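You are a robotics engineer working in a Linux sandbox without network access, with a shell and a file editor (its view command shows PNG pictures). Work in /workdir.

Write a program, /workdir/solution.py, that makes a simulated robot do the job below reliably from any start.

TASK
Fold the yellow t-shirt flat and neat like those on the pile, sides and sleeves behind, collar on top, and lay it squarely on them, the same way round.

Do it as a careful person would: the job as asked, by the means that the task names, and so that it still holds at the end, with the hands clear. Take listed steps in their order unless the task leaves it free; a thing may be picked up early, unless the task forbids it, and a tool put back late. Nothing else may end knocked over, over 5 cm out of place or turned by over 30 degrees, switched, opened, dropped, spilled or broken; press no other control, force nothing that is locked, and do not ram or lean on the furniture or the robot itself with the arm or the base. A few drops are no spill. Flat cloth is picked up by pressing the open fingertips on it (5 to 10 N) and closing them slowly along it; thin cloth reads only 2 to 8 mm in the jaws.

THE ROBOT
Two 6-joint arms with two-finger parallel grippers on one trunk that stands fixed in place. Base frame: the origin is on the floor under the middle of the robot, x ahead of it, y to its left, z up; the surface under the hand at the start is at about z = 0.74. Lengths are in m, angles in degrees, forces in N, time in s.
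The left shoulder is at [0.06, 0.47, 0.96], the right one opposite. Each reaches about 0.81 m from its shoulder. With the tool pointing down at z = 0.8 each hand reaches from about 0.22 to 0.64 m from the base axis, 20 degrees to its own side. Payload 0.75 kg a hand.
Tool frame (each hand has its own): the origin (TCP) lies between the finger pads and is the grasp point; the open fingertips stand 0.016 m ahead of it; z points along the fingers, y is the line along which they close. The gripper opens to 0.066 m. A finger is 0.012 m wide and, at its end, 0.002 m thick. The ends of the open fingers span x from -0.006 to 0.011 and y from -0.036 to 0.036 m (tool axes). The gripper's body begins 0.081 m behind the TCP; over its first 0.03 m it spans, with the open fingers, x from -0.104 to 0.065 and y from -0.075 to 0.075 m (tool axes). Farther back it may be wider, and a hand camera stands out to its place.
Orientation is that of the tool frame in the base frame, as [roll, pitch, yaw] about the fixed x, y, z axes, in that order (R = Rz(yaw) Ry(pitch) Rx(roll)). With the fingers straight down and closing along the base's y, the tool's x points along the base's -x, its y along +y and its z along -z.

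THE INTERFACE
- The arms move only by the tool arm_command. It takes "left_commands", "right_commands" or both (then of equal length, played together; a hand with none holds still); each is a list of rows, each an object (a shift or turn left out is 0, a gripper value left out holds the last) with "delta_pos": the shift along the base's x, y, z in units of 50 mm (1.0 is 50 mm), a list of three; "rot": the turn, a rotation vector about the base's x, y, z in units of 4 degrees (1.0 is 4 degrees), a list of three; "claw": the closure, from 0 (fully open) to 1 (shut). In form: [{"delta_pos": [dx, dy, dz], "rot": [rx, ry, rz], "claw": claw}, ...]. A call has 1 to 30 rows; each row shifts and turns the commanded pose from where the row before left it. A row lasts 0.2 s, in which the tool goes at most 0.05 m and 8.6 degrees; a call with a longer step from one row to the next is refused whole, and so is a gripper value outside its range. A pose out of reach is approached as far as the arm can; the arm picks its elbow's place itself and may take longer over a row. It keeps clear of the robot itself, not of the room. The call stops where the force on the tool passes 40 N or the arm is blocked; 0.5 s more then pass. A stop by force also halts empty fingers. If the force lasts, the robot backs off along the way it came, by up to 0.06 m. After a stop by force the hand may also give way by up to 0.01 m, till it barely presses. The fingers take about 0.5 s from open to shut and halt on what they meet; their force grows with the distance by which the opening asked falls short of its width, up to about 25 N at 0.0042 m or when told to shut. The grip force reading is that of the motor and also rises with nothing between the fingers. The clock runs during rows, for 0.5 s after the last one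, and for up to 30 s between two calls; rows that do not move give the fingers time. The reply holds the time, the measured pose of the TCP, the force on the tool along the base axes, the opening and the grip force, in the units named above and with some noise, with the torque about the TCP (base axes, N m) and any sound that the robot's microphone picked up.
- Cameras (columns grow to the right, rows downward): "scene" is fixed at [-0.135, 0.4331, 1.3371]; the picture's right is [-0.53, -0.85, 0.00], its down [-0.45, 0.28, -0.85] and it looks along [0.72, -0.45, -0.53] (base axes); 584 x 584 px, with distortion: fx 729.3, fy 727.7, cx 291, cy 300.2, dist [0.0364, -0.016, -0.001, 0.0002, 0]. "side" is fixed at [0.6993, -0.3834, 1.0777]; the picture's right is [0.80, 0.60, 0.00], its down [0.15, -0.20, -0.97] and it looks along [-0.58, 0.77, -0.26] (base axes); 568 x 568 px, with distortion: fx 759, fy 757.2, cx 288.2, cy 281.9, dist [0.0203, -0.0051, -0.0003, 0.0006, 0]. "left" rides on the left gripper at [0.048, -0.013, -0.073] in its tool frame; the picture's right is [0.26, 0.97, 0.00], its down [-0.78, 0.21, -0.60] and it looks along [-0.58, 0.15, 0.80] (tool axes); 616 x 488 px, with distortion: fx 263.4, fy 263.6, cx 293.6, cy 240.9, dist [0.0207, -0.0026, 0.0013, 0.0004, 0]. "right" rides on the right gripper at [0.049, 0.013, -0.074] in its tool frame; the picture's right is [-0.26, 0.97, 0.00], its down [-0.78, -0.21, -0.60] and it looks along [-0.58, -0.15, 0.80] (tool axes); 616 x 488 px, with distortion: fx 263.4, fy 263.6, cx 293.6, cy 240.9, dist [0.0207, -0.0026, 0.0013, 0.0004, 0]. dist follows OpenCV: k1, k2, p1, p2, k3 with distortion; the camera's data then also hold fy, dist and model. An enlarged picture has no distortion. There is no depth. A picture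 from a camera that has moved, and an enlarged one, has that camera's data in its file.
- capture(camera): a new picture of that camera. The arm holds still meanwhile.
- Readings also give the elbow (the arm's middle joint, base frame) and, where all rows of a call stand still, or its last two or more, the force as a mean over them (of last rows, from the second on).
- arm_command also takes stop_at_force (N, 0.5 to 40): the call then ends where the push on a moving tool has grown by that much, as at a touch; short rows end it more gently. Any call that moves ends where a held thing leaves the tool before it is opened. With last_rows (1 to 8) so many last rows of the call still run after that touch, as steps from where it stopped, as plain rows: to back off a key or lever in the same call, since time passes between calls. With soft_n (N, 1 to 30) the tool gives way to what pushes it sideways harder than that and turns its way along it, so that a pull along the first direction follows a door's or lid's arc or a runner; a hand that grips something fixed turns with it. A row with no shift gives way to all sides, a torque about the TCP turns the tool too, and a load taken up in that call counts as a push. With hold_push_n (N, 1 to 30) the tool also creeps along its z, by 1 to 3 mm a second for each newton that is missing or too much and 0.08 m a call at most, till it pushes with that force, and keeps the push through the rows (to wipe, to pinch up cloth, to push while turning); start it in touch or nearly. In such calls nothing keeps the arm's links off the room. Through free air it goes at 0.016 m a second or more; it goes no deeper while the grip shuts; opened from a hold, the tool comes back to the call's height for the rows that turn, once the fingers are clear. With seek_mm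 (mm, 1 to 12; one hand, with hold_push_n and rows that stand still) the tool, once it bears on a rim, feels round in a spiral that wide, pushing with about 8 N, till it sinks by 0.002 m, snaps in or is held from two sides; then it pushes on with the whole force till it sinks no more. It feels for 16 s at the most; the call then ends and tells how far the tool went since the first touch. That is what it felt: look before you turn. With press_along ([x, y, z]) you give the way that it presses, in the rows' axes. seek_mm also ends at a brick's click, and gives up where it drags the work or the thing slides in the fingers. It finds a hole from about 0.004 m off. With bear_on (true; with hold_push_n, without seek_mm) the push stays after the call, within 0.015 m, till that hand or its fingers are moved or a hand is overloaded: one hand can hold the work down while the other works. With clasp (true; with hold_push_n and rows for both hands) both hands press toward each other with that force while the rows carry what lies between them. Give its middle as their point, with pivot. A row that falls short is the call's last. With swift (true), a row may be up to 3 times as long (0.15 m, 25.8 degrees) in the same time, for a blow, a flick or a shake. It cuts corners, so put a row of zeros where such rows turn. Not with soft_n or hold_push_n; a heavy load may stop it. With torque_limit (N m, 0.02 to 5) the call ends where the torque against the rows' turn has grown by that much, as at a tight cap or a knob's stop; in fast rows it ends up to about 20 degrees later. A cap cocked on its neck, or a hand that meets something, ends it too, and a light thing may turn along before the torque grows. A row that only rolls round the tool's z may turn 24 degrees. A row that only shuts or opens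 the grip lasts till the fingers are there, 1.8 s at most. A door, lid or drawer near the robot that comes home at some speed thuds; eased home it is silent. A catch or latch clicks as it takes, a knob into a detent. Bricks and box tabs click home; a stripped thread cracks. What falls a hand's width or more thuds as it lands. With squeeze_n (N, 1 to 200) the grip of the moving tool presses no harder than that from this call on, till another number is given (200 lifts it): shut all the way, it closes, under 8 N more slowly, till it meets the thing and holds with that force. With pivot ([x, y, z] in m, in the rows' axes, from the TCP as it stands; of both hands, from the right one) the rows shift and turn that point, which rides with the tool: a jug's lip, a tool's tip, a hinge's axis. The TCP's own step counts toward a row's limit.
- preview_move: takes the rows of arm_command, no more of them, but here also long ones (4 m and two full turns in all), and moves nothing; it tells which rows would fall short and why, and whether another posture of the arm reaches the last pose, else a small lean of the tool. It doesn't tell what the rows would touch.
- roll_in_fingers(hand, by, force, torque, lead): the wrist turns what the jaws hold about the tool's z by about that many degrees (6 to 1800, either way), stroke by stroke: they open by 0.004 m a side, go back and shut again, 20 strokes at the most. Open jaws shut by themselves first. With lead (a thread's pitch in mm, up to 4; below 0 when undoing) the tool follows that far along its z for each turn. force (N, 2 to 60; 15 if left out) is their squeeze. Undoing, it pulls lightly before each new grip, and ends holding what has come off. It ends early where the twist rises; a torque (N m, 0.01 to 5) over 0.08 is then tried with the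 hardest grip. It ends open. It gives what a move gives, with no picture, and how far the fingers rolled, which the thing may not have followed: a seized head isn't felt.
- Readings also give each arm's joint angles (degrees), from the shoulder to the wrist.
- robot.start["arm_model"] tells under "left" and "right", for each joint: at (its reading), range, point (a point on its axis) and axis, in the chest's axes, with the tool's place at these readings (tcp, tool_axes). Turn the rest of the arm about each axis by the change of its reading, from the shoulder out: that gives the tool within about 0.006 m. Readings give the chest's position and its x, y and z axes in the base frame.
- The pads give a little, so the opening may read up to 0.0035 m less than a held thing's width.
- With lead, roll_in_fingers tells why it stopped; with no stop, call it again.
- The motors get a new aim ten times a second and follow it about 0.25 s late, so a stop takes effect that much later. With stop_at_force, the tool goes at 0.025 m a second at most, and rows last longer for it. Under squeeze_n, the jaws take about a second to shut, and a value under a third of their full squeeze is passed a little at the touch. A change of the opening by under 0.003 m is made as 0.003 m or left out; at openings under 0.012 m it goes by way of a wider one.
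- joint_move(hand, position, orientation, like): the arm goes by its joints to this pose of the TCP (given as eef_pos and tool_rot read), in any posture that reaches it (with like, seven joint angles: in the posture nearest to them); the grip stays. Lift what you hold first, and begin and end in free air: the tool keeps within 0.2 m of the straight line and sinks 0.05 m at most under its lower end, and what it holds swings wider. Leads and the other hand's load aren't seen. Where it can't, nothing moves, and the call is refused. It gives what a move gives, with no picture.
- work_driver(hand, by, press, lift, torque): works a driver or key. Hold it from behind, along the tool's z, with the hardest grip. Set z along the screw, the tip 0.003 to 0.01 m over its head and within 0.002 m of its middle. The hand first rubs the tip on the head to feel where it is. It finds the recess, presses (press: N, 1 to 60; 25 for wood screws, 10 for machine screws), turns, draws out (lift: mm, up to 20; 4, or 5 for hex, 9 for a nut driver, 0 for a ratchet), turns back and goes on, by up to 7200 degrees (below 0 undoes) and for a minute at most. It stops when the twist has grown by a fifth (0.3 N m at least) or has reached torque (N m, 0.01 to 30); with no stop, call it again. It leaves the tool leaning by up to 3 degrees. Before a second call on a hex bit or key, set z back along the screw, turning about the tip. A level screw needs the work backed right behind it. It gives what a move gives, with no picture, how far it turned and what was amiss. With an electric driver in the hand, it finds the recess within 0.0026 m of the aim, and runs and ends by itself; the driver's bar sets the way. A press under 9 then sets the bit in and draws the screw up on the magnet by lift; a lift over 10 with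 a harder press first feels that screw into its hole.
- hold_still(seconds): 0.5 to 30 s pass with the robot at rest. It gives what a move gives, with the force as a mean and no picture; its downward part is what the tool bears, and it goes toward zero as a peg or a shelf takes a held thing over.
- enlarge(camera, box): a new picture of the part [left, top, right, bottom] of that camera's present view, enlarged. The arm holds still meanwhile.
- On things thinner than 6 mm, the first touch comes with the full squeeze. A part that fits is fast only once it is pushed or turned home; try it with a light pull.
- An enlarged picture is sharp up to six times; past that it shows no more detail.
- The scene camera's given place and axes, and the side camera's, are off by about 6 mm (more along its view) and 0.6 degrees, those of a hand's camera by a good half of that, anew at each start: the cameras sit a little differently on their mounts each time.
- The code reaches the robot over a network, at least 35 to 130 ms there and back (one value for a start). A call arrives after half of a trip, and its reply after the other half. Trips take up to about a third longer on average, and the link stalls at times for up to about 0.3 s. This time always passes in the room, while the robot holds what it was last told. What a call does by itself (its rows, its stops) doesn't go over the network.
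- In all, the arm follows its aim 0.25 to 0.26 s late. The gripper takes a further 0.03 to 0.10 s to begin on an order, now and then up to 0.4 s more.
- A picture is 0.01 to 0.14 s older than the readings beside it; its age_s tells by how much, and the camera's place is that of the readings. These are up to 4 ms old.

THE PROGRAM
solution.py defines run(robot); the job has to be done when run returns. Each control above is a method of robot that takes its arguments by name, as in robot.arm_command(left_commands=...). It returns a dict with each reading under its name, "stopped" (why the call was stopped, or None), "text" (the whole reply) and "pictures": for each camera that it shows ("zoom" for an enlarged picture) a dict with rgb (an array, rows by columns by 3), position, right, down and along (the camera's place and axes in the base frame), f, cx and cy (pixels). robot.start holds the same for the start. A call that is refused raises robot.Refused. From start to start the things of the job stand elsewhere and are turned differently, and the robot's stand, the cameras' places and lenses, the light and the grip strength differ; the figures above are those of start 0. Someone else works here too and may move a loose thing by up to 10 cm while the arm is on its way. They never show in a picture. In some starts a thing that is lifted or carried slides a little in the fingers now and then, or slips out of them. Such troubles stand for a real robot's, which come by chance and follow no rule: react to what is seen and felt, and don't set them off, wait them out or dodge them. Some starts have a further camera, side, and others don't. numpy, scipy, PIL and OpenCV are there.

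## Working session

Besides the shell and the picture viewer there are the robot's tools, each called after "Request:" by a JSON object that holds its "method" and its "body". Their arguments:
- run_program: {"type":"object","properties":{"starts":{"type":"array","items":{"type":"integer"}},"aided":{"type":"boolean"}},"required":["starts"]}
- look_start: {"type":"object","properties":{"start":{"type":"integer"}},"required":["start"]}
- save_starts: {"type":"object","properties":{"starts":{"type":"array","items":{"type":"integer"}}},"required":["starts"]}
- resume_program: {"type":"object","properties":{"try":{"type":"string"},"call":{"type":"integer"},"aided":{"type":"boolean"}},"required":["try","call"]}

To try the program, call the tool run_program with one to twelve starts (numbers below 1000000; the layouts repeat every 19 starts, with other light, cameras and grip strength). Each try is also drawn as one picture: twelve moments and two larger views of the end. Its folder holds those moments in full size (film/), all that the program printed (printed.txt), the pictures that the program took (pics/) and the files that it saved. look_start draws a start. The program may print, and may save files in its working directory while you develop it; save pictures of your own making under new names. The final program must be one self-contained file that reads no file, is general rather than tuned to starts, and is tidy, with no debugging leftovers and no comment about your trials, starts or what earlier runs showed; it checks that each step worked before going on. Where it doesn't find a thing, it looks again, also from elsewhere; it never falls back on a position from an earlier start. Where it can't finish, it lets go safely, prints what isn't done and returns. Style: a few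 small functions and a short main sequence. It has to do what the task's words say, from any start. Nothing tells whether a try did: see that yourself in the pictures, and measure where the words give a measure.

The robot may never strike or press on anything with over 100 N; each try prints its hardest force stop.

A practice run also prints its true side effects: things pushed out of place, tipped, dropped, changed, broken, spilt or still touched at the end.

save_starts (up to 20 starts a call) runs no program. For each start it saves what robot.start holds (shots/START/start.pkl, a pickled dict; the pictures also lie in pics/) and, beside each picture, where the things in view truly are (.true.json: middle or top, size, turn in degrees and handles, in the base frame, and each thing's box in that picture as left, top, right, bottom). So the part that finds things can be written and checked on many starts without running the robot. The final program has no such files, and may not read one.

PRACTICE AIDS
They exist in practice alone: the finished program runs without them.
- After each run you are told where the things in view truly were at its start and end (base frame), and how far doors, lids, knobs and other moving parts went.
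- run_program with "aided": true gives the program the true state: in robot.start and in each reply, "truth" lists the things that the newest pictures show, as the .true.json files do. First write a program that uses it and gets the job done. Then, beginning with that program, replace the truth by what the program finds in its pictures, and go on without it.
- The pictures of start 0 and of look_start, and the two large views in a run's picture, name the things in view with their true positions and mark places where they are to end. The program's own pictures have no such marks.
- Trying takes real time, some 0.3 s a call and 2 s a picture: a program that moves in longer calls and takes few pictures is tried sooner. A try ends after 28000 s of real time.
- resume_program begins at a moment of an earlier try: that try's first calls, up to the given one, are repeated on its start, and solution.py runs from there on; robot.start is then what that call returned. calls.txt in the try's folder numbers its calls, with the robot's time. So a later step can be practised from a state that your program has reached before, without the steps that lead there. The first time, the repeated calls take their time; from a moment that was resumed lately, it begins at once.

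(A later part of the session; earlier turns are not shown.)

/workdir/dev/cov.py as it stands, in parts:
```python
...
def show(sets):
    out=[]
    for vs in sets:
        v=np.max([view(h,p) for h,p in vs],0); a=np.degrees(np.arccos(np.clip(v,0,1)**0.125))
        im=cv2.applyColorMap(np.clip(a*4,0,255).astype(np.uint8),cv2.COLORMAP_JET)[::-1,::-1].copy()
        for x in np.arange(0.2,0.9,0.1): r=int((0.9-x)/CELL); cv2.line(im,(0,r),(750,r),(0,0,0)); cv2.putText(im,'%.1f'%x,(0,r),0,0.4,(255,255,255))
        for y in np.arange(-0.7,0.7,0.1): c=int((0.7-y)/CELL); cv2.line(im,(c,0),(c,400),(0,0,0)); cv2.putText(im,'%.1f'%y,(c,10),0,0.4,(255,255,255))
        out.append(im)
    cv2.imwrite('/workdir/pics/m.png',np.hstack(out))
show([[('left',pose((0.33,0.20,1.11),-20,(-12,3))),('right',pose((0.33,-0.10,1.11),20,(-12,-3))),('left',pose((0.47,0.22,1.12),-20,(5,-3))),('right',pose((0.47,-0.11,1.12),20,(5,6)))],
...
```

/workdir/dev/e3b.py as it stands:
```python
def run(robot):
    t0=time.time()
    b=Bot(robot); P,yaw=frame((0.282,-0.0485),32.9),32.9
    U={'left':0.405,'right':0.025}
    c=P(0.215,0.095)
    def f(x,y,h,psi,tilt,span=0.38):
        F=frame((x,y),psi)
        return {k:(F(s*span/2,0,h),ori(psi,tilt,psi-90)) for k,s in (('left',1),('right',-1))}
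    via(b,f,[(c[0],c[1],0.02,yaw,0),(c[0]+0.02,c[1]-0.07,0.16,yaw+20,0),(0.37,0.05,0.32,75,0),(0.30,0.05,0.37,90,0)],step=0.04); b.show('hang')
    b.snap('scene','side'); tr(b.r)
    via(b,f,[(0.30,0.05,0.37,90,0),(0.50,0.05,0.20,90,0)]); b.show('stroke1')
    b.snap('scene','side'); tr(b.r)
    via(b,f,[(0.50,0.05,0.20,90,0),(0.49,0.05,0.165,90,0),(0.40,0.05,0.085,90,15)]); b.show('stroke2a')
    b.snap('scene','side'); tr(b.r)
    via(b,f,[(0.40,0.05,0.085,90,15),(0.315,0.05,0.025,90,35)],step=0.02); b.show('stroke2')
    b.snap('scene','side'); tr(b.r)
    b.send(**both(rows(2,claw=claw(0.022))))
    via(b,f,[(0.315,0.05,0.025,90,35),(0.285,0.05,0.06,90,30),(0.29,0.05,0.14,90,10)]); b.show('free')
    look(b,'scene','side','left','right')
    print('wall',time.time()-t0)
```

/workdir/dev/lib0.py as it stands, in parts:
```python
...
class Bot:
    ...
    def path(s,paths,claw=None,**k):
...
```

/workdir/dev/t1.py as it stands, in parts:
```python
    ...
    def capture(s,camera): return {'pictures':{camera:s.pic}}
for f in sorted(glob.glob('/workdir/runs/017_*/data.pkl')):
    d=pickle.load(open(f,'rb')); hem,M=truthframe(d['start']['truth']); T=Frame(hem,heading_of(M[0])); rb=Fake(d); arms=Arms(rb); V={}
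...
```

Request:
{"method": "run_program", "body": {"starts": [2,7,8,11,13,15,18], "aided": true}}

```text
start 2: the program ran to its end; ended at 108 s after 105 calls; force stops 0; side effects: vt shirt is still touched; picture: runs/019_start2/film.png
truly, at the start (base frame, m): yellow t-shirt middle [0.457, -0.081, 0.742], its own corners (two of the hem, then the upper outer ends) [[0.254, 0.119, 0.742], [0.203, -0.21, 0.742], [0.532, -0.348, 0.743], [0.609, 0.151, 0.743]], the middle of its top edge [0.658, -0.112, 0.742], 100% lying open; folded red t-shirt middle [0.335, -0.563, 0.771], turned -84.0 degrees; folded teal t-shirt middle [0.335, -0.556, 0.75], turned -86.0 degrees
truly, at the end (base frame, m): yellow t-shirt middle [0.495, 0.073, 0.747], its own corners (two of the hem, then the upper outer ends) [[0.29, -0.022, 0.748], [0.278, 0.031, 0.753], [0.609, 0.079, 0.762], [0.587, 0.174, 0.745]], the middle of its top edge [0.681, 0.147, 0.742], 53% lying open
-0.045 -8.0) misfit=0.0021 error=0.003
   ERR [[-0.0053,-0.0173,-0.0578,-0.0006,0.0003,-0.0014,-0.0023,-0.0013,-0.0031,-0.0031],[0.0148,-0.006,0.0109,-0.0327,-0.0003,0.0014,-0.0007,0.0008,0.0016,0.0061]]
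   TRUE [[0.254,0.119,0.742],[0.203,-0.21,0.742]] neck [0.658,-0.112,0.742] top 0.749
#32 t27 open: shirt=(0.281 -0.059 35.0) misfit=0.0026 error=0.0034
   ERR [[-0.0092,-0.0183,-0.0576,-0.0048,0.0008,-0.0007,-0.0027,-0.0012,-0.0029,-0.0023],[0.0168,-0.0109,0.0096,-0.032,-0.0008,0.0007,-0.0002,0.0008,0.0014,0.0061]]
   TRUE [[0.189,0.079,0.742],[0.377,-0.196,0.742]] neck [0.641,0.186,0.742] top 0.748
#41 t40 pinch: widths=[0.0034,0.0031] miss=[[0.0027,-0.0008,-0.0024],[0.0012,0.0035,-0.0035]]
#43 t44 hang: widths=[0.0033,0.003]
#46 t49 laid: widths=[0.0033,0.0029]
#59 t59 one side: shirt=(0.506 -0.160 82.5) folds=[0.0875] misfit=0.0085 held=[[0.3185,0.234],[0.0211,0.1553]]
   TRUE [[0.503,-0.156,0.748],[0.349,-0.138,0.742]] neck [0.548,0.269,0.742] top 0.766
#68 t70 pinch: widths=[0.002,0.0024] miss=[[0.0026,-0.0014,-0.0026],[0.0003,0.0004,-0.0032]]
#69 t75 over: widths=[0.002,0.0024]
#82 t84 strip: shirt=(0.455 -0.155 82.8) folds=[0.1284,0.0606] misfit=0.006
   TRUE [[0.492,-0.16,0.748],[0.439,-0.143,0.753]] neck [0.537,0.264,0.742] top 0.776
#101 t102 strip: shirt=(0.271 0.016 22.1) folds=[0.1259,0.0582] misfit=0.0079
   TRUE [[0.29,-0.021,0.748],[0.278,0.031,0.753]] neck [0.681,0.147,0.742] top 0.774
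   NOTE left hand out of reach, approached as far as the arm can: row 2 (row 2: the arm would meet the robot's body; short by 0.013 m and 0.0 degrees)
~~~~~~~~~~~~~~~~~~~~~^^^^^^^
  File "solution.py", line 604, in run
    fold_hem_up(arms, strip, patch)
    ~~~~~~~~~~~^^^^^^^^^^^^^^^^^^^^
  File "solution.py", line 547, in fold_hem_up
    pinch(arms, hem(0, 0.003, 7), patch, 0.036)
    ~~~~~^^^^^^^^^^^^^^^^^^^^^^^^^^^^^^^^^^^^^^
  File "solution.py", line 423, in pinch
    approach(arms, key, patch, opening, force)
    ~~~~~~~~^^^^^^^^^^^^^^^^^^^^^^^^^^^^^^^^^^
  File "solution.py", line 417, in approach
    arms.move(raised(key, 0.004), opening=opening)
    ~~~~~~~~~^^^^^^^^^^^^^^^^^^^^^^^^^^^^^^^^^^^^^
  File "solution.py", line 157, in move
    self.send({h: r[i:i + 30] for h, r in rows.items()}, **options)
    ~~~~~~~~~^^^^^^^^^^^^^^^^^^^^^^^^^^^^^^^^^^^^^^^^^^^^^^^^^^^^^^
  File "solution.py", line 136, in send
    raise Interrupted(self.now["stopped"] or "a pose was out of reach")
<run_path>.Interrupted: a pose was out of reach













wall 634

start 7: the program ran to its end; ended at 113 s after 103 calls; force stops 0; side effects: vt shirt is still touched; picture: runs/019_start7/film.png
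truly, at the start (base frame, m): yellow t-shirt middle [0.467, 0.076, 0.742], its own corners (two of the hem, then the upper outer ends) [[0.277, 0.289, 0.742], [0.205, -0.036, 0.742], [0.524, -0.196, 0.743], [0.634, 0.297, 0.743]], the middle of its top edge [0.665, 0.031, 0.742], 100% lying open; folded red t-shirt middle [0.358, -0.32, 0.771], turned -85.0 degrees; folded teal t-shirt middle [0.358, -0.315, 0.75], turned -88.0 degrees
truly, at the end (base frame, m): yellow t-shirt middle [0.501, 0.076, 0.747], its own corners (two of the hem, then the upper outer ends) [[0.304, -0.041, 0.748], [0.274, 0.03, 0.754], [0.597, 0.106, 0.763], [0.579, 0.18, 0.746]], the middle of its top edge [0.683, 0.151, 0.742], 55% lying open; folded teal t-shirt middle [0.358, -0.315, 0.75], turned -88.0 degrees; folded red t-shirt middle [0.358, -0.32, 0.771], turned -85.0 degrees
 open: shirt=(0.240 0.125 -12.7) misfit=0.0019 error=0.0029
   ERR [[0.0055,0.0156,-0.0019,0.0259,0.0005,-0.0017,0.0003,-0.0025,0.0036,0.0022],[0.0017,0.0191,-0.0267,0.0065,-0.0005,0.0017,-0.0015,0.0014,0.0039,0.0096]]
   TRUE [[0.277,0.289,0.742],[0.205,-0.036,0.742]] neck [0.665,0.031,0.742] top 0.748
#30 t27 open: shirt=(0.279 -0.051 33.1) misfit=0.004 error=0.0039
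   ERR [[0.0119,0.0092,-0.0026,0.0308,0.0004,-0.0018,0.0004,-0.0017,0.0038,0.0023],[0.0053,0.0162,-0.0318,0.007,-0.0004,0.0018,0.0004,0.0007,0.0038,0.0098]]
   TRUE [[0.191,0.09,0.742],[0.373,-0.187,0.742]] neck [0.641,0.19,0.742] top 0.747
#39 t38 pinch: widths=[0.0034,0.003] miss=[[0.002,-0.0028,-0.0006],[0.003,0.0038,0.0006]]
#42 t44 hang: widths=[0.0032,0.0029]
#45 t48 laid: widths=[0.0032,0.0029]
#58 t59 one side: shirt=(0.500 -0.159 80.8) folds=[0.0814] misfit=0.0088 held=[[0.3166,0.2286],[0.0229,0.159]]
   TRUE [[0.501,-0.15,0.748],[0.339,-0.13,0.742]] neck [0.552,0.272,0.742] top 0.763
#67 t74 pinch: widths=[0.0027,0.0019] miss=[[0.0023,-0.0026,-0.0019],[0.0006,0.0006,-0.0002]]
#68 t79 over: widths=[0.0027,0.0019]
#81 t89 strip: shirt=(0.442 -0.151 80.6) folds=[0.1341,0.0592] misfit=0.009
   TRUE [[0.497,-0.156,0.748],[0.42,-0.143,0.754]] neck [0.549,0.267,0.742] top 0.776
#99 t107 strip: shirt=(0.296 -0.034 20.0) folds=[0.0731,0.1227] misfit=0.0149
   TRUE [[0.303,-0.04,0.748],[0.274,0.03,0.754]] neck [0.683,0.151,0.742] top 0.775
   NOTE left hand out of reach, approached as far as the arm can: row 2 (row 2: the arm would meet the robot's body; short by 0.025 m and 0.0 degrees)
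~~~~~~~~~~~~~~~~~~~~~^^^^^^^
  File "solution.py", line 604, in run
    fold_hem_up(arms, strip, patch)
    ~~~~~~~~~~~^^^^^^^^^^^^^^^^^^^^
  File "solution.py", line 547, in fold_hem_up
    pinch(arms, hem(0, 0.003, 7), patch, 0.036)
    ~~~~~^^^^^^^^^^^^^^^^^^^^^^^^^^^^^^^^^^^^^^
  File "solution.py", line 423, in pinch
    approach(arms, key, patch, opening, force)
    ~~~~~~~~^^^^^^^^^^^^^^^^^^^^^^^^^^^^^^^^^^
  File "solution.py", line 417, in approach
    arms.move(raised(key, 0.004), opening=opening)
    ~~~~~~~~~^^^^^^^^^^^^^^^^^^^^^^^^^^^^^^^^^^^^^
  File "solution.py", line 157, in move
    self.send({h: r[i:i + 30] for h, r in rows.items()}, **options)
    ~~~~~~~~~^^^^^^^^^^^^^^^^^^^^^^^^^^^^^^^^^^^^^^^^^^^^^^^^^^^^^^
  File "solution.py", line 136, in send
    raise Interrupted(self.now["stopped"] or "a pose was out of reach")
<run_path>.Interrupted: a pose was out of reach













wall 661

start 8: the program ran to its end; ended at 104 s after 102 calls; force stops 0; side effects: vt shirt is still touched; picture: runs/019_start8/film.png
truly, at the start (base frame, m): yellow t-shirt middle [0.465, 0.096, 0.742], its own corners (two of the hem, then the upper outer ends) [[0.242, 0.273, 0.742], [0.226, -0.059, 0.742], [0.567, -0.162, 0.743], [0.592, 0.342, 0.743]], the middle of its top edge [0.668, 0.086, 0.742], 100% lying open; folded red t-shirt middle [0.384, -0.378, 0.771], turned -58.0 degrees; folded teal t-shirt middle [0.379, -0.379, 0.75], turned -61.0 degrees
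truly, at the end (base frame, m): yellow t-shirt middle [0.494, 0.084, 0.747], its own corners (two of the hem, then the upper outer ends) [[0.296, -0.03, 0.754], [0.268, 0.034, 0.755], [0.595, 0.108, 0.763], [0.575, 0.192, 0.745]], the middle of its top edge [0.679, 0.163, 0.742], 53% lying open; folded teal t-shirt middle [0.379, -0.379, 0.75], turned -61.0 degrees; folded red t-shirt middle [0.384, -0.378, 0.771], turned -58.0 degrees
7 open: shirt=(0.237 0.103 -2.4) misfit=0.0022 error=0.0031
   ERR [[0.0088,0.0463,0.0035,0.0236,-0.0003,-0.0005,-0.0,-0.0015,0.0038,-0.0032],[-0.0227,-0.0404,0.0489,0.0034,0.0003,0.0005,0.0021,0.001,0.0002,0.0018]]
   TRUE [[0.242,0.273,0.742],[0.226,-0.059,0.742]] neck [0.668,0.086,0.742] top 0.749
#31 t25 open: shirt=(0.285 -0.050 33.0) misfit=0.0047 error=0.0049
   ERR [[0.0158,0.0358,0.0008,0.0285,-0.0008,-0.0008,-0.0002,-0.0004,0.0045,-0.0031],[-0.0197,-0.0441,0.0412,0.0032,0.0008,0.0008,0.0045,0.0,-0.0003,0.0027]]
   TRUE [[0.191,0.094,0.742],[0.374,-0.184,0.742]] neck [0.641,0.19,0.742] top 0.748
#39 t38 pinch: widths=[0.0043,0.0042] miss=[[0.0039,-0.0033,-0.0008],[0.0018,0.0031,-0.0008]]
#41 t43 hang: widths=[0.0042,0.004]
#44 t47 laid: widths=[0.0043,0.004]
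#57 t56 one side: shirt=(0.504 -0.162 80.9) folds=[0.0856] misfit=0.0074 held=[[0.3271,0.2333],[0.024,0.1588]]
   TRUE [[0.513,-0.157,0.752],[0.341,-0.13,0.742]] neck [0.555,0.271,0.742] top 0.764
#66 t67 pinch: widths=[0.0019,0.0021] miss=[[0.0012,-0.0009,-0.0017],[0.0005,0.0003,0.0003]]
#67 t72 over: widths=[0.0019,0.0021]
#80 t81 strip: shirt=(0.438 -0.150 79.5) folds=[0.1399,0.0436] misfit=0.0095
   TRUE [[0.5,-0.158,0.753],[0.43,-0.145,0.755]] neck [0.55,0.266,0.742] top 0.787
#98 t98 strip: shirt=(0.287 -0.016 20.0) folds=[0.0808,0.1044] misfit=0.0122
   TRUE [[0.296,-0.03,0.754],[0.268,0.034,0.755]] neck [0.679,0.163,0.742] top 0.786
   NOTE left hand out of reach, approached as far as the arm can: row 2 (row 2: the arm would meet the robot's body; short by 0.025 m and 0.0 degrees)
~~~~~~~~~~~~~~~~~~~~~^^^^^^^
  File "solution.py", line 604, in run
    fold_hem_up(arms, strip, patch)
    ~~~~~~~~~~~^^^^^^^^^^^^^^^^^^^^
  File "solution.py", line 547, in fold_hem_up
    pinch(arms, hem(0, 0.003, 7), patch, 0.036)
    ~~~~~^^^^^^^^^^^^^^^^^^^^^^^^^^^^^^^^^^^^^^
  File "solution.py", line 423, in pinch
    approach(arms, key, patch, opening, force)
    ~~~~~~~~^^^^^^^^^^^^^^^^^^^^^^^^^^^^^^^^^^
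  File "solution.py", line 417, in approach
    arms.move(raised(key, 0.004), opening=opening)
    ~~~~~~~~~^^^^^^^^^^^^^^^^^^^^^^^^^^^^^^^^^^^^^
  File "solution.py", line 157, in move
    self.send({h: r[i:i + 30] for h, r in rows.items()}, **options)
    ~~~~~~~~~^^^^^^^^^^^^^^^^^^^^^^^^^^^^^^^^^^^^^^^^^^^^^^^^^^^^^^
  File "solution.py", line 136, in send
    raise Interrupted(self.now["stopped"] or "a pose was out of reach")
<run_path>.Interrupted: a pose was out of reach













wall 615

start 11: the program ran to its end; ended at 104 s after 100 calls; force stops 0; side effects: vt shirt is still touched; picture: runs/019_start11/film.png
truly, at the start (base frame, m): yellow t-shirt middle [0.497, 0.162, 0.742], its own corners (two of the hem, then the upper outer ends) [[0.273, 0.337, 0.742], [0.259, 0.005, 0.742], [0.602, -0.095, 0.743], [0.622, 0.409, 0.743]], the middle of its top edge [0.7, 0.153, 0.742], 100% lying open; folded red t-shirt middle [0.43, -0.306, 0.771], turned -72.0 degrees; folded teal t-shirt middle [0.428, -0.3, 0.75], turned -75.0 degrees
truly, at the end (base frame, m): yellow t-shirt middle [0.505, 0.076, 0.747], its own corners (two of the hem, then the upper outer ends) [[0.31, -0.042, 0.759], [0.275, 0.033, 0.751], [0.6, 0.082, 0.764], [0.589, 0.176, 0.749]], the middle of its top edge [0.687, 0.155, 0.742], 54% lying open; folded teal t-shirt middle [0.428, -0.3, 0.75], turned -75.0 degrees; folded red t-shirt middle [0.43, -0.306, 0.771], turned -72.0 degrees
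en: shirt=(0.263 0.175 -2.6) misfit=0.0025 error=0.0028
   ERR [[-0.0162,-0.0207,0.0424,0.0201,0.0004,0.0004,0.0021,0.0008,0.0002,0.0021],[0.0171,0.0143,-0.0779,0.0134,-0.0004,-0.0004,-0.0015,0.0016,0.0007,-0.0011]]
   TRUE [[0.273,0.337,0.742],[0.259,0.005,0.742]] neck [0.7,0.153,0.742] top 0.748
#30 t25 open: shirt=(0.286 -0.044 33.4) misfit=0.006 error=0.0047
   ERR [[-0.0067,-0.0299,0.0442,0.0275,0.0002,0.0012,0.0029,0.0013,-0.0001,0.0038],[0.015,0.016,-0.0853,0.0101,-0.0002,-0.0012,0.0018,0.0016,0.001,-0.0017]]
   TRUE [[0.199,0.089,0.742],[0.384,-0.184,0.742]] neck [0.648,0.195,0.742] top 0.748
#38 t39 pinch: widths=[0.0061,0.0053] miss=[[0.0038,-0.0037,0.0016],[0.0022,0.0038,0.0041]]
#40 t43 hang: widths=[0.0038,0.005]
#43 t48 laid: widths=[0.0038,0.005]
#56 t57 one side: shirt=(0.490 -0.156 80.0) folds=[0.0881] misfit=0.0063 held=[[0.3214,0.2345],[0.0193,0.1569]]
   TRUE [[0.514,-0.153,0.759],[0.338,-0.127,0.742]] neck [0.554,0.273,0.742] top 0.762
#64 t67 pinch: widths=[0.0026,0.0023] miss=[[-0.0006,-0.0015,0.0004],[0.0015,-0.0013,0.0029]]
#65 t72 over: widths=[0.0026,0.0023]
#78 t82 strip: shirt=(0.456 -0.153 79.0) folds=[0.107,0.0788] misfit=0.0061
   TRUE [[0.499,-0.156,0.759],[0.413,-0.141,0.751]] neck [0.543,0.267,0.742] top 0.769
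#96 t99 strip: shirt=(0.286 -0.018 20.0) folds=[0.0841,0.1031] misfit=0.0111
   TRUE [[0.31,-0.044,0.759],[0.275,0.033,0.751]] neck [0.687,0.155,0.742] top 0.769
   NOTE left hand out of reach, approached as far as the arm can: row 2 (row 2: the arm would meet the robot's body; short by 0.028 m and 0.0 degrees)
~~~~~~~~~~~~~~~~~~~~~^^^^^^^
  File "solution.py", line 604, in run
    fold_hem_up(arms, strip, patch)
    ~~~~~~~~~~~^^^^^^^^^^^^^^^^^^^^
  File "solution.py", line 547, in fold_hem_up
    pinch(arms, hem(0, 0.003, 7), patch, 0.036)
    ~~~~~^^^^^^^^^^^^^^^^^^^^^^^^^^^^^^^^^^^^^^
  File "solution.py", line 423, in pinch
    approach(arms, key, patch, opening, force)
    ~~~~~~~~^^^^^^^^^^^^^^^^^^^^^^^^^^^^^^^^^^
  File "solution.py", line 417, in approach
    arms.move(raised(key, 0.004), opening=opening)
    ~~~~~~~~~^^^^^^^^^^^^^^^^^^^^^^^^^^^^^^^^^^^^^
  File "solution.py", line 157, in move
    self.send({h: r[i:i + 30] for h, r in rows.items()}, **options)
    ~~~~~~~~~^^^^^^^^^^^^^^^^^^^^^^^^^^^^^^^^^^^^^^^^^^^^^^^^^^^^^^
  File "solution.py", line 136, in send
    raise Interrupted(self.now["stopped"] or "a pose was out of reach")
<run_path>.Interrupted: a pose was out of reach













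wall 594

start 13: the program ran to its end; ended at 110 s after 102 calls; force stops 0; side effects: vt shirt is still touched; picture: runs/019_start13/film.png
truly, at the start (base frame, m): yellow t-shirt middle [0.442, -0.027, 0.742], its own corners (two of the hem, then the upper outer ends) [[0.217, 0.148, 0.742], [0.204, -0.185, 0.742], [0.547, -0.284, 0.743], [0.567, 0.22, 0.743]], the middle of its top edge [0.645, -0.035, 0.742], 100% lying open; folded red t-shirt middle [0.425, -0.459, 0.771], turned -99.0 degrees; folded teal t-shirt middle [0.423, -0.46, 0.75], turned -102.0 degrees
truly, at the end (base frame, m): yellow t-shirt middle [0.501, 0.075, 0.747], its own corners (two of the hem, then the upper outer ends) [[0.304, -0.032, 0.758], [0.273, 0.026, 0.751], [0.608, 0.091, 0.755], [0.586, 0.186, 0.745]], the middle of its top edge [0.682, 0.153, 0.742], 53% lying open; folded teal t-shirt middle [0.423, -0.46, 0.75], turned -102.0 degrees; folded red t-shirt middle [0.425, -0.459, 0.771], turned -99.0 degrees
.018 -2.1) misfit=0.0022 error=0.0025
   ERR [[-0.0159,-0.0087,0.0174,0.0288,-0.0002,-0.0025,-0.0025,-0.0023,-0.0026,-0.0013],[-0.0005,-0.0027,-0.0013,-0.0709,0.0002,0.0025,-0.0017,0.0014,-0.0005,0.0075]]
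   TRUE [[0.217,0.148,0.742],[0.204,-0.185,0.742]] neck [0.645,-0.035,0.742] top 0.748
#31 t26 open: shirt=(0.282 -0.057 34.1) misfit=0.003 error=0.003
   ERR [[-0.0125,-0.0139,0.0174,0.0317,0.0001,-0.002,-0.0022,-0.0021,-0.0026,-0.0003],[0.0018,-0.0069,-0.0049,-0.0702,-0.0001,0.002,-0.0006,0.001,-0.0009,0.0083]]
   TRUE [[0.191,0.08,0.742],[0.379,-0.194,0.742]] neck [0.643,0.187,0.742] top 0.748
#40 t41 pinch: widths=[0.0033,0.007] miss=[[0.0007,-0.0013,-0.0033],[0.0011,0.0022,0.0009]]
#42 t46 hang: widths=[0.0033,0.0031]
#45 t50 laid: widths=[0.0033,0.0031]
#58 t60 one side: shirt=(0.512 -0.162 82.0) folds=[0.0777] misfit=0.0061 held=[[0.3258,0.2365],[0.0209,0.1561]]
   TRUE [[0.506,-0.153,0.758],[0.36,-0.137,0.742]] neck [0.559,0.269,0.742] top 0.764
#66 t72 pinch: widths=[0.0026,0.0022] miss=[[0.0018,-0.0001,-0.0046],[0.0035,-0.0006,-0.0013]]
#67 t77 over: widths=[0.0026,0.0022]
#80 t86 strip: shirt=(0.440 -0.149 82.0) folds=[0.1405,0.0448] misfit=0.009
   TRUE [[0.502,-0.152,0.758],[0.436,-0.149,0.751]] neck [0.545,0.267,0.742] top 0.767
#98 t104 strip: shirt=(0.280 0.010 23.9) folds=[0.1246,0.0579] misfit=0.0087
   TRUE [[0.304,-0.032,0.758],[0.273,0.026,0.751]] neck [0.682,0.153,0.742] top 0.768
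   NOTE left hand out of reach, approached as far as the arm can: row 2 (row 2: the arm would meet the robot's body; short by 0.016 m and 0.0 degrees)
~~~~~~~~~~~~~~~~~~~~~^^^^^^^
  File "solution.py", line 604, in run
    fold_hem_up(arms, strip, patch)
    ~~~~~~~~~~~^^^^^^^^^^^^^^^^^^^^
  File "solution.py", line 547, in fold_hem_up
    pinch(arms, hem(0, 0.003, 7), patch, 0.036)
    ~~~~~^^^^^^^^^^^^^^^^^^^^^^^^^^^^^^^^^^^^^^
  File "solution.py", line 423, in pinch
    approach(arms, key, patch, opening, force)
    ~~~~~~~~^^^^^^^^^^^^^^^^^^^^^^^^^^^^^^^^^^
  File "solution.py", line 417, in approach
    arms.move(raised(key, 0.004), opening=opening)
    ~~~~~~~~~^^^^^^^^^^^^^^^^^^^^^^^^^^^^^^^^^^^^^
  File "solution.py", line 157, in move
    self.send({h: r[i:i + 30] for h, r in rows.items()}, **options)
    ~~~~~~~~~^^^^^^^^^^^^^^^^^^^^^^^^^^^^^^^^^^^^^^^^^^^^^^^^^^^^^^
  File "solution.py", line 136, in send
    raise Interrupted(self.now["stopped"] or "a pose was out of reach")
<run_path>.Interrupted: a pose was out of reach













wall 630

start 15: the program ran to its end; ended at 113 s after 105 calls; force stops 0; side effects: vt shirt is still touched; picture: runs/019_start15/film.png
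truly, at the start (base frame, m): yellow t-shirt middle [0.47, -0.056, 0.742], its own corners (two of the hem, then the upper outer ends) [[0.194, 0.017, 0.742], [0.313, -0.294, 0.742], [0.667, -0.251, 0.743], [0.486, 0.221, 0.743]], the middle of its top edge [0.659, 0.017, 0.742], 100% lying open; folded red t-shirt middle [0.5, -0.512, 0.771], turned -97.0 degrees; folded teal t-shirt middle [0.498, -0.514, 0.75], turned -99.0 degrees
truly, at the end (base frame, m): yellow t-shirt middle [0.499, 0.072, 0.747], its own corners (two of the hem, then the upper outer ends) [[0.299, -0.035, 0.755], [0.278, 0.022, 0.763], [0.606, 0.079, 0.765], [0.586, 0.177, 0.746]], the middle of its top edge [0.683, 0.146, 0.742], 52% lying open; folded teal t-shirt middle [0.498, -0.514, 0.75], turned -99.0 degrees
open: shirt=(0.254 -0.141 21.4) misfit=0.0021 error=0.0038
   ERR [[0.015,0.0093,-0.0406,0.0077,-0.0001,0.0012,-0.0006,0.001,0.0029,0.0018],[0.0163,0.0482,0.04,0.0101,0.0001,-0.0012,-0.0019,-0.0023,0.0038,0.002]]
   TRUE [[0.194,0.017,0.742],[0.313,-0.294,0.742]] neck [0.659,0.017,0.742] top 0.748
#31 t25 open: shirt=(0.285 -0.061 34.6) misfit=0.0031 error=0.004
   ERR [[0.0114,0.002,-0.0471,0.0014,-0.0005,0.0014,-0.0009,0.0021,0.0032,0.0015],[0.0152,0.0406,0.0381,0.0062,0.0005,-0.0014,-0.0013,-0.0026,0.0034,0.0028]]
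   TRUE [[0.19,0.077,0.742],[0.378,-0.197,0.742]] neck [0.641,0.183,0.742] top 0.748
#40 t40 pinch: widths=[0.0077,0.006] miss=[[0.0032,-0.0003,-0.0015],[0.0038,0.0036,-0.0044]]
#43 t45 hang: widths=[0.0035,0.0055]
#46 t50 laid: widths=[0.0036,0.0059]
#59 t59 one side: shirt=(0.504 -0.168 81.9) folds=[0.0797] misfit=0.0063 held=[[0.327,0.2429],[0.0213,0.1537]]
   TRUE [[0.503,-0.162,0.759],[0.342,-0.143,0.742]] neck [0.555,0.26,0.742] top 0.76
#68 t74 pinch: widths=[0.0042,0.0027] miss=[[-0.0006,-0.0013,-0.0015],[0.004,0.0016,-0.004]]
#69 t80 over: widths=[0.0022,0.0026]
#82 t89 strip: shirt=(0.427 -0.159 81.3) folds=[0.1415,0.0381] misfit=0.009
   TRUE [[0.491,-0.168,0.755],[0.424,-0.155,0.764]] neck [0.538,0.254,0.742] top 0.775
#101 t108 strip: shirt=(0.292 -0.026 19.8) folds=[0.0679,0.1067] misfit=0.0134
   TRUE [[0.299,-0.035,0.755],[0.278,0.023,0.763]] neck [0.683,0.146,0.742] top 0.77
   NOTE left hand out of reach, approached as far as the arm can: row 2 (row 2: the arm would meet the robot's body; short by 0.01 m and 0.0 degrees)
~~~~~~~~~~~~~~~~~~~~~^^^^^^^
  File "solution.py", line 604, in run
    fold_hem_up(arms, strip, patch)
    ~~~~~~~~~~~^^^^^^^^^^^^^^^^^^^^
  File "solution.py", line 547, in fold_hem_up
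    pinch(arms, hem(0, 0.003, 7), patch, 0.036)
    ~~~~~^^^^^^^^^^^^^^^^^^^^^^^^^^^^^^^^^^^^^^
  File "solution.py", line 423, in pinch
    approach(arms, key, patch, opening, force)
    ~~~~~~~~^^^^^^^^^^^^^^^^^^^^^^^^^^^^^^^^^^
  File "solution.py", line 417, in approach
    arms.move(raised(key, 0.004), opening=opening)
    ~~~~~~~~~^^^^^^^^^^^^^^^^^^^^^^^^^^^^^^^^^^^^^
  File "solution.py", line 157, in move
    self.send({h: r[i:i + 30] for h, r in rows.items()}, **options)
    ~~~~~~~~~^^^^^^^^^^^^^^^^^^^^^^^^^^^^^^^^^^^^^^^^^^^^^^^^^^^^^^
  File "solution.py", line 136, in send
    raise Interrupted(self.now["stopped"] or "a pose was out of reach")
<run_path>.Interrupted: a pose was out of reach













wall 636

start 18: the program ran to its end; ended at 106 s after 103 calls; force stops 0; side effects: vt shirt is still touched; picture: runs/019_start18/film.png
truly, at the start (base frame, m): yellow t-shirt middle [0.468, 0.099, 0.742], its own corners (two of the hem, then the upper outer ends) [[0.227, 0.251, 0.742], [0.248, -0.081, 0.742], [0.598, -0.145, 0.743], [0.566, 0.358, 0.743]], the middle of its top edge [0.671, 0.112, 0.742], 100% lying open
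truly, at the end (base frame, m): yellow t-shirt middle [0.498, 0.079, 0.748], its own corners (two of the hem, then the upper outer ends) [[0.3, -0.037, 0.759], [0.28, 0.028, 0.753], [0.607, 0.096, 0.77], [0.574, 0.19, 0.748]], the middle of its top edge [0.68, 0.159, 0.742], 49% lying open; folded teal t-shirt middle [0.561, -0.345, 0.75], turned -117.0 degrees; folded red t-shirt middle [0.563, -0.354, 0.771], turned -114.0 degrees
: shirt=(0.236 0.079 3.9) misfit=0.0022 error=0.0026
   ERR [[-0.0004,-0.0195,-0.0337,-0.0197,-0.0006,-0.0019,0.0005,0.0001,0.0023,0.0015],[-0.0018,-0.0289,0.0182,-0.0371,0.0006,0.0019,-0.0008,0.0021,-0.0024,-0.0002]]
   TRUE [[0.227,0.251,0.742],[0.248,-0.081,0.742]] neck [0.671,0.112,0.742] top 0.751
#31 t26 open: shirt=(0.281 -0.046 32.9) misfit=0.0045 error=0.0045
   ERR [[0.002,-0.0276,-0.0376,-0.0197,-0.0009,-0.0024,0.0008,0.001,0.0026,0.0018],[0.0004,-0.033,0.0104,-0.0383,0.0009,0.0024,0.0013,0.0015,-0.0028,0.0003]]
   TRUE [[0.193,0.099,0.742],[0.375,-0.179,0.742]] neck [0.642,0.193,0.742] top 0.75
#39 t36 pinch: widths=[0.0037,0.0037] miss=[[0.0028,-0.001,0.0007],[0.0023,0.0045,0.0002]]
#41 t41 hang: widths=[0.0034,0.0034]
#44 t46 laid: widths=[0.0034,0.0034]
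#57 t56 one side: shirt=(0.505 -0.161 80.1) folds=[0.0745] misfit=0.0077 held=[[0.3239,0.2316],[0.023,0.1588]]
   TRUE [[0.511,-0.154,0.758],[0.348,-0.124,0.742]] neck [0.56,0.272,0.742] top 0.768
#66 t67 pinch: widths=[0.0025,0.0031] miss=[[0.0006,0.0002,0.0004],[0.0011,0.0016,-0.0001]]
#67 t72 over: widths=[0.0022,0.0031]
#80 t82 strip: shirt=(0.429 -0.147 79.5) folds=[0.1361,0.0344] misfit=0.0076
   TRUE [[0.498,-0.156,0.759],[0.433,-0.136,0.753]] neck [0.546,0.269,0.742] top 0.775
#97 t99 strip: shirt=(0.282 -0.017 20.0) folds=[0.085,0.0894] misfit=0.0131
   TRUE [[0.3,-0.037,0.758],[0.28,0.026,0.752]] neck [0.68,0.159,0.742] top 0.775
   NOTE left hand out of reach, approached as far as the arm can: row 1 (row 1: the arm would meet the robot's body; short by 0.005 m and 0.0 degrees)
^^^^^^^
  File "solution.py", line 547, in fold_hem_up
    pinch(arms, hem(0, 0.003, 7), patch, 0.036)
    ~~~~~^^^^^^^^^^^^^^^^^^^^^^^^^^^^^^^^^^^^^^
  File "solution.py", line 423, in pinch
    approach(arms, key, patch, opening, force)
    ~~~~~~~~^^^^^^^^^^^^^^^^^^^^^^^^^^^^^^^^^^
  File "solution.py", line 418, in approach
    arms.trim(key)
    ~~~~~~~~~^^^^^
  File "solution.py", line 165, in trim
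    self.move({h: self.pose[h] + np.r_[m, 0, 0, 0] for h, m in miss.items()})
    ~~~~~~~~~^^^^^^^^^^^^^^^^^^^^^^^^^^^^^^^^^^^^^^^^^^^^^^^^^^^^^^^^^^^^^^^^
  File "solution.py", line 157, in move
    self.send({h: r[i:i + 30] for h, r in rows.items()}, **options)
    ~~~~~~~~~^^^^^^^^^^^^^^^^^^^^^^^^^^^^^^^^^^^^^^^^^^^^^^^^^^^^^^
  File "solution.py", line 136, in send
    raise Interrupted(self.now["stopped"] or "a pose was out of reach")
<run_path>.Interrupted: a pose was out of reach













wall 563
```

```bash
cd /workdir/dev; cat > maps.py <<'E'
# usage: maps.py run pattern[,pattern] size [starts] [T]
import sys,glob,cv2,numpy as np,os
runs=sorted(glob.glob('/workdir/runs/'+sys.argv[1]+'_*'),key=lambda p:int(p.split('start')[1])); size=int(sys.argv[3])
if len(sys.argv)>4 and sys.argv[4]!='-': runs=[r for r in runs if r.split('start')[1] in sys.argv[4].split(',')]
R=[]
for r in runs:
    ims=[]
    for pat in sys.argv[2].split(','):
        pat,_,i=pat.partition(':'); fs=sorted(glob.glob(r+'/*'+pat+'*.*g'))
        if i: fs=fs[int(i):][:1]
        for f in fs or [None]:
            im=cv2.resize(cv2.imread(f),(size,size),interpolation=cv2.INTER_AREA) if f else np.zeros((size,size,3),np.uint8)
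            cv2.putText(im,r.split('start')[1]+' '+(os.path.basename(f)[4:-4] if f else ''),(3,12),0,0.42,(0,255,0),1); ims.append(im)
    R.append(ims)
n=max(map(len,R)); R=[r+[r[0]*0]*(n-len(r)) for r in R]
if n==1 and len(R)>4:
    c=4; F=[r[0] for r in R]; F+=[F[0]*0]*(-len(F)%c); M=np.vstack([np.hstack(F[i:i+c]) for i in range(0,len(F),c)])
elif len(R)>n: M=np.hstack([np.vstack(r) for r in R])
else: M=np.vstack([np.hstack(r) for r in R])
cv2.imwrite('/workdir/pics/m.png',M); print(M.shape)
E
python maps.py 019 open:1,one_side,strip:0,strip:1 380 2,7,8,13,18
```

```text
(1520, 1900, 3)
```

View /workdir/pics/m.png

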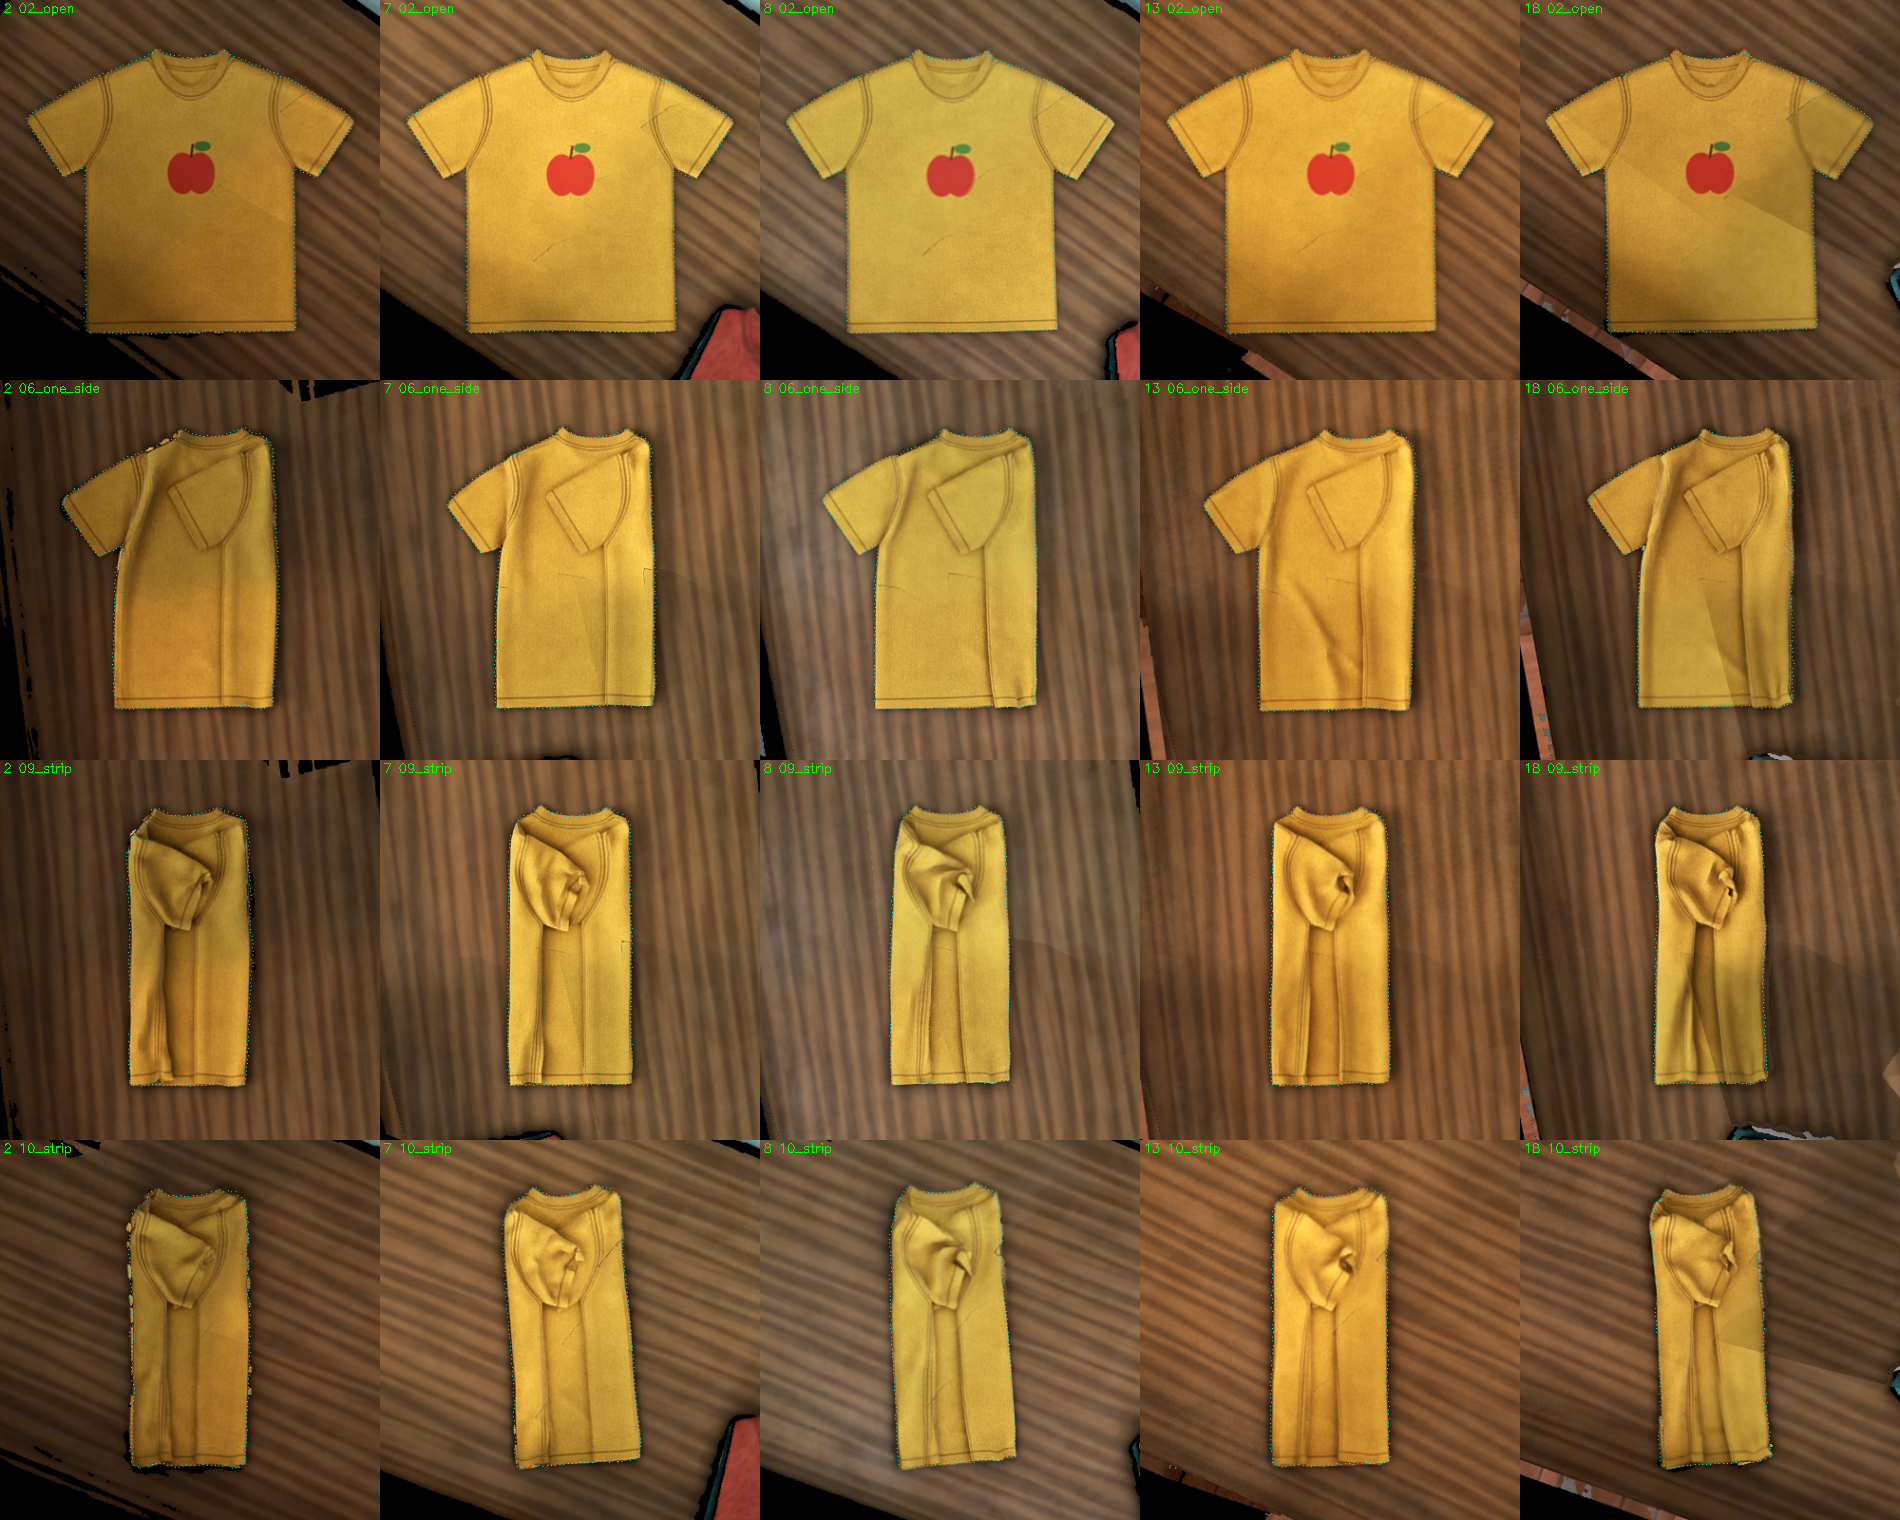

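```bash
cd /workdir/dev; for f in e3b.py e4.py e5.py e6.py; do echo "=== $f"; cut -c1-200 $f | grep -v "^ *print\|t0=" | head -24; done; for r in 005_start7 006_start7 007_start7 008_start7 009_start7 010_start7; do for f in e*.py; do tail -n 8 $f | cmp -s - <(tail -n 8 ../runs/$r/solution.py) && echo $r $f; done; done
```

```text
=== e3b.py
def run(robot):
    b=Bot(robot); P,yaw=frame((0.282,-0.0485),32.9),32.9
    U={'left':0.405,'right':0.025}
    c=P(0.215,0.095)
    def f(x,y,h,psi,tilt,span=0.38):
        F=frame((x,y),psi)
        return {k:(F(s*span/2,0,h),ori(psi,tilt,psi-90)) for k,s in (('left',1),('right',-1))}
    via(b,f,[(c[0],c[1],0.02,yaw,0),(c[0]+0.02,c[1]-0.07,0.16,yaw+20,0),(0.37,0.05,0.32,75,0),(0.30,0.05,0.37,90,0)],step=0.04); b.show('hang')
    b.snap('scene','side'); tr(b.r)
    via(b,f,[(0.30,0.05,0.37,90,0),(0.50,0.05,0.20,90,0)]); b.show('stroke1')
    b.snap('scene','side'); tr(b.r)
    via(b,f,[(0.50,0.05,0.20,90,0),(0.49,0.05,0.165,90,0),(0.40,0.05,0.085,90,15)]); b.show('stroke2a')
    b.snap('scene','side'); tr(b.r)
    via(b,f,[(0.40,0.05,0.085,90,15),(0.315,0.05,0.025,90,35)],step=0.02); b.show('stroke2')
    b.snap('scene','side'); tr(b.r)
    b.send(**both(rows(2,claw=claw(0.022))))
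    via(b,f,[(0.315,0.05,0.025,90,35),(0.285,0.05,0.06,90,30),(0.29,0.05,0.14,90,10)]); b.show('free')
    look(b,'scene','side','left','right')
=== e4.py
def run(robot):
    b=Bot(robot); P,yaw=frame((0.282,-0.0485),32.9),32.9
    c=P(0.215,0.095)
    def f(x,y,h,psi,tilt,span=0.385):
        F=frame((x,y),psi)
        return {k:(F(s*span/2,0,h),ori(psi,tilt,psi-90)) for k,s in (('left',1),('right',-1))}
    via(b,f,[(c[0],c[1],0.02,yaw,0),(c[0]+0.02,c[1]-0.07,0.16,yaw+20,0),(0.37,0.05,0.32,75,0),(0.30,0.05,0.37,90,0),(0.44,0.05,0.24,90,0)],step=0.04); b.show('hang')
    level(b)
    via(b,f,[(0.44,0.05,0.24,90,0),(0.475,0.05,0.205,90,0)]); b.show('stroke1');tr(b.r)
    via(b,f,[(0.475,0.05,0.205,90,0),(0.465,0.05,0.175,90,0),(0.38,0.05,0.09,90,10),(0.32,0.05,0.04,90,15),(0.29,0.05,0.026,90,15)],step=0.025); b.show('stroke2')
    b.snap('scene'); tr(b.r)
    b.send(**both(rows(1,claw=claw(0.025))))
    via(b,f,[(0.29,0.05,0.026,90,15),(0.28,0.05,0.06,90,15),(0.29,0.05,0.14,90,0)]); b.show('free')
    look(b,'scene','side','left','right')
    C=np.array([0.38,0.05,0.74])
    b.move(left=([0.40,0.33,0.95],ori(-90,0)))
    pinch(b,{'right':(C+[0,0.0,0.003],ori(0))},w=0.066,push=7)
    b.snap('left','side')
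    b.move(right=C+[0,-0.03,0.13],step=0.02); b.snap('left','side'); tr(b.r)
    b.move(right=C+[0,-0.06,0.28],step=0.02); b.snap('left','side','scene'); tr(b.r)
    b.move(right=C+[0,-0.04,0.25],step=0.02); b.move(right=(C+[0,-0.2,0.1]),step=0.02);  b.snap('side','scene')
=== e5.py
def run(robot):
    b=Bot(robot)
    def f(x,y,h,psi,tilt,span=0.146):
        F=frame((x,y),psi); T=Rot.from_rotvec(np.radians(tilt)*np.array([np.sin(np.radians(psi)),-np.cos(np.radians(psi)),0]))
        return {'left':(F(0,-span/2,h),T*ori(psi-90)),'right':(F(0,span/2,h),T*ori(psi-90,20,psi-90))}
    g=f(0.374,0.043,0.006,90,0)
    b.move(left=(g['left'][0]+[0,0.1,0.12],g['left'][1]),right=(g['right'][0]+[0,-0.1,0.12],g['right'][1]))
    w=0.055
    b.move(claw=claw(w),**{h:(p+[0,0,0.06],R) for h,(p,R) in g.items()})
    reach(b,{h:(p+[0,0,0.026],R) for h,(p,R) in g.items()}); b.show('over')
    b.send(**both(rows(7)),hold_push_n=7); b.show('push')
    b.send(**both(rows(1,claw=1)),hold_push_n=7); b.show('pinch'); resync(b)
    b.snap('side','scene')
    via(b,f,[(0.374,0.043,0.02,90,0),(0.35,0.04,0.14,90,0)]); b.show('lift'); b.snap('side'); tr(b.r)
    via(b,f,[(0.35,0.04,0.14,90,0),(0.32,0.02,0.26,100,0),(0.24,0.0,0.27,180,0)]); b.show('hang'); b.snap('side','scene'); tr(b.r)
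    via(b,f,[(0.24,0.0,0.27,180,0),(0.37,0.0,0.13,180,0)]); b.show('half'); b.snap('side','scene'); tr(b.r)
    via(b,f,[(0.37,0.0,0.13,180,0),(0.44,0.0,0.06,180,10),(0.47,0.0,0.04,180,15)]); b.show('down'); b.snap('side','scene'); tr(b.r)
    b.send(**both(rows(1,claw=claw(0.035))))
    via(b,f,[(0.47,0.0,0.04,180,15),(0.48,0.0,0.12,180,0)]); b.show('free')
    b.move(left=b.cmd['left'][0]+[0,0.12,0.05],right=b.cmd['right'][0]+[0,-0.08,0.05])
    look(b,'scene','side','left','right')
=== e6.py
def run(robot):
    b=Bot(robot)
    def f(x,y,h,psi,tilt): return {'right':(np.array([x,y,0.74+h]),ori(psi,tilt,psi+90))}
    b.move(left=([0.36,0.12,0.98],ori(-90,0)),right=f(0.385,-0.10,0.10,0,20)['right'],claw=claw(0.05))
    reach(b,f(0.385,-0.098,0.036,0,20)); b.show('over',['right']); b.snap('right')
    b.send(right_commands=rows(7),hold_push_n=5); b.show('push',['right']); b.snap('right','side')
    b.send(right_commands=rows(1,claw=1),hold_push_n=5); b.show('pinch',['right']); resync(b); b.snap('right','side')
    p=b.pos('right'); b.cmd['right']=(p-[0,0,0.008],b.cmd['right'][1])
    via(b,f,[(p[0],p[1],0.02,0,20),(0.38,-0.13,0.07,0,30),(0.375,-0.19,0.11,0,38)],step=0.02); b.show('lift',['right']); b.snap('side','scene'); tr(b.r)
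    via(b,f,[(0.375,-0.19,0.11,0,38),(0.37,-0.30,0.10,3,45)],step=0.02); b.show('mid',['right']); b.snap('side','scene'); tr(b.r)
    via(b,f,[(0.37,-0.30,0.10,3,45),(0.368,-0.39,0.085,5,45),(0.368,-0.41,0.075,5,45)],step=0.02); b.show('end',['right']); b.snap('side','scene'); tr(b.r)
    b.send(right_commands=rows(1,claw=claw(0.035)))
    via(b,f,[(0.368,-0.41,0.075,5,45),(0.37,-0.45,0.09,5,45),(0.37,-0.47,0.17,5,30)],step=0.02)
    b.move(claw=0,right=([0.33,-0.33,1.08],ori(10,-15,0)))
    b.snap('side','scene','right'); print(b.r['truth'])
005_start7 e2.py
006_start7 e3.py
006_start7 e3b.py
007_start7 e3.py
007_start7 e3b.py
008_start7 e4.py
009_start7 e5.py
010_start7 e6.py
```

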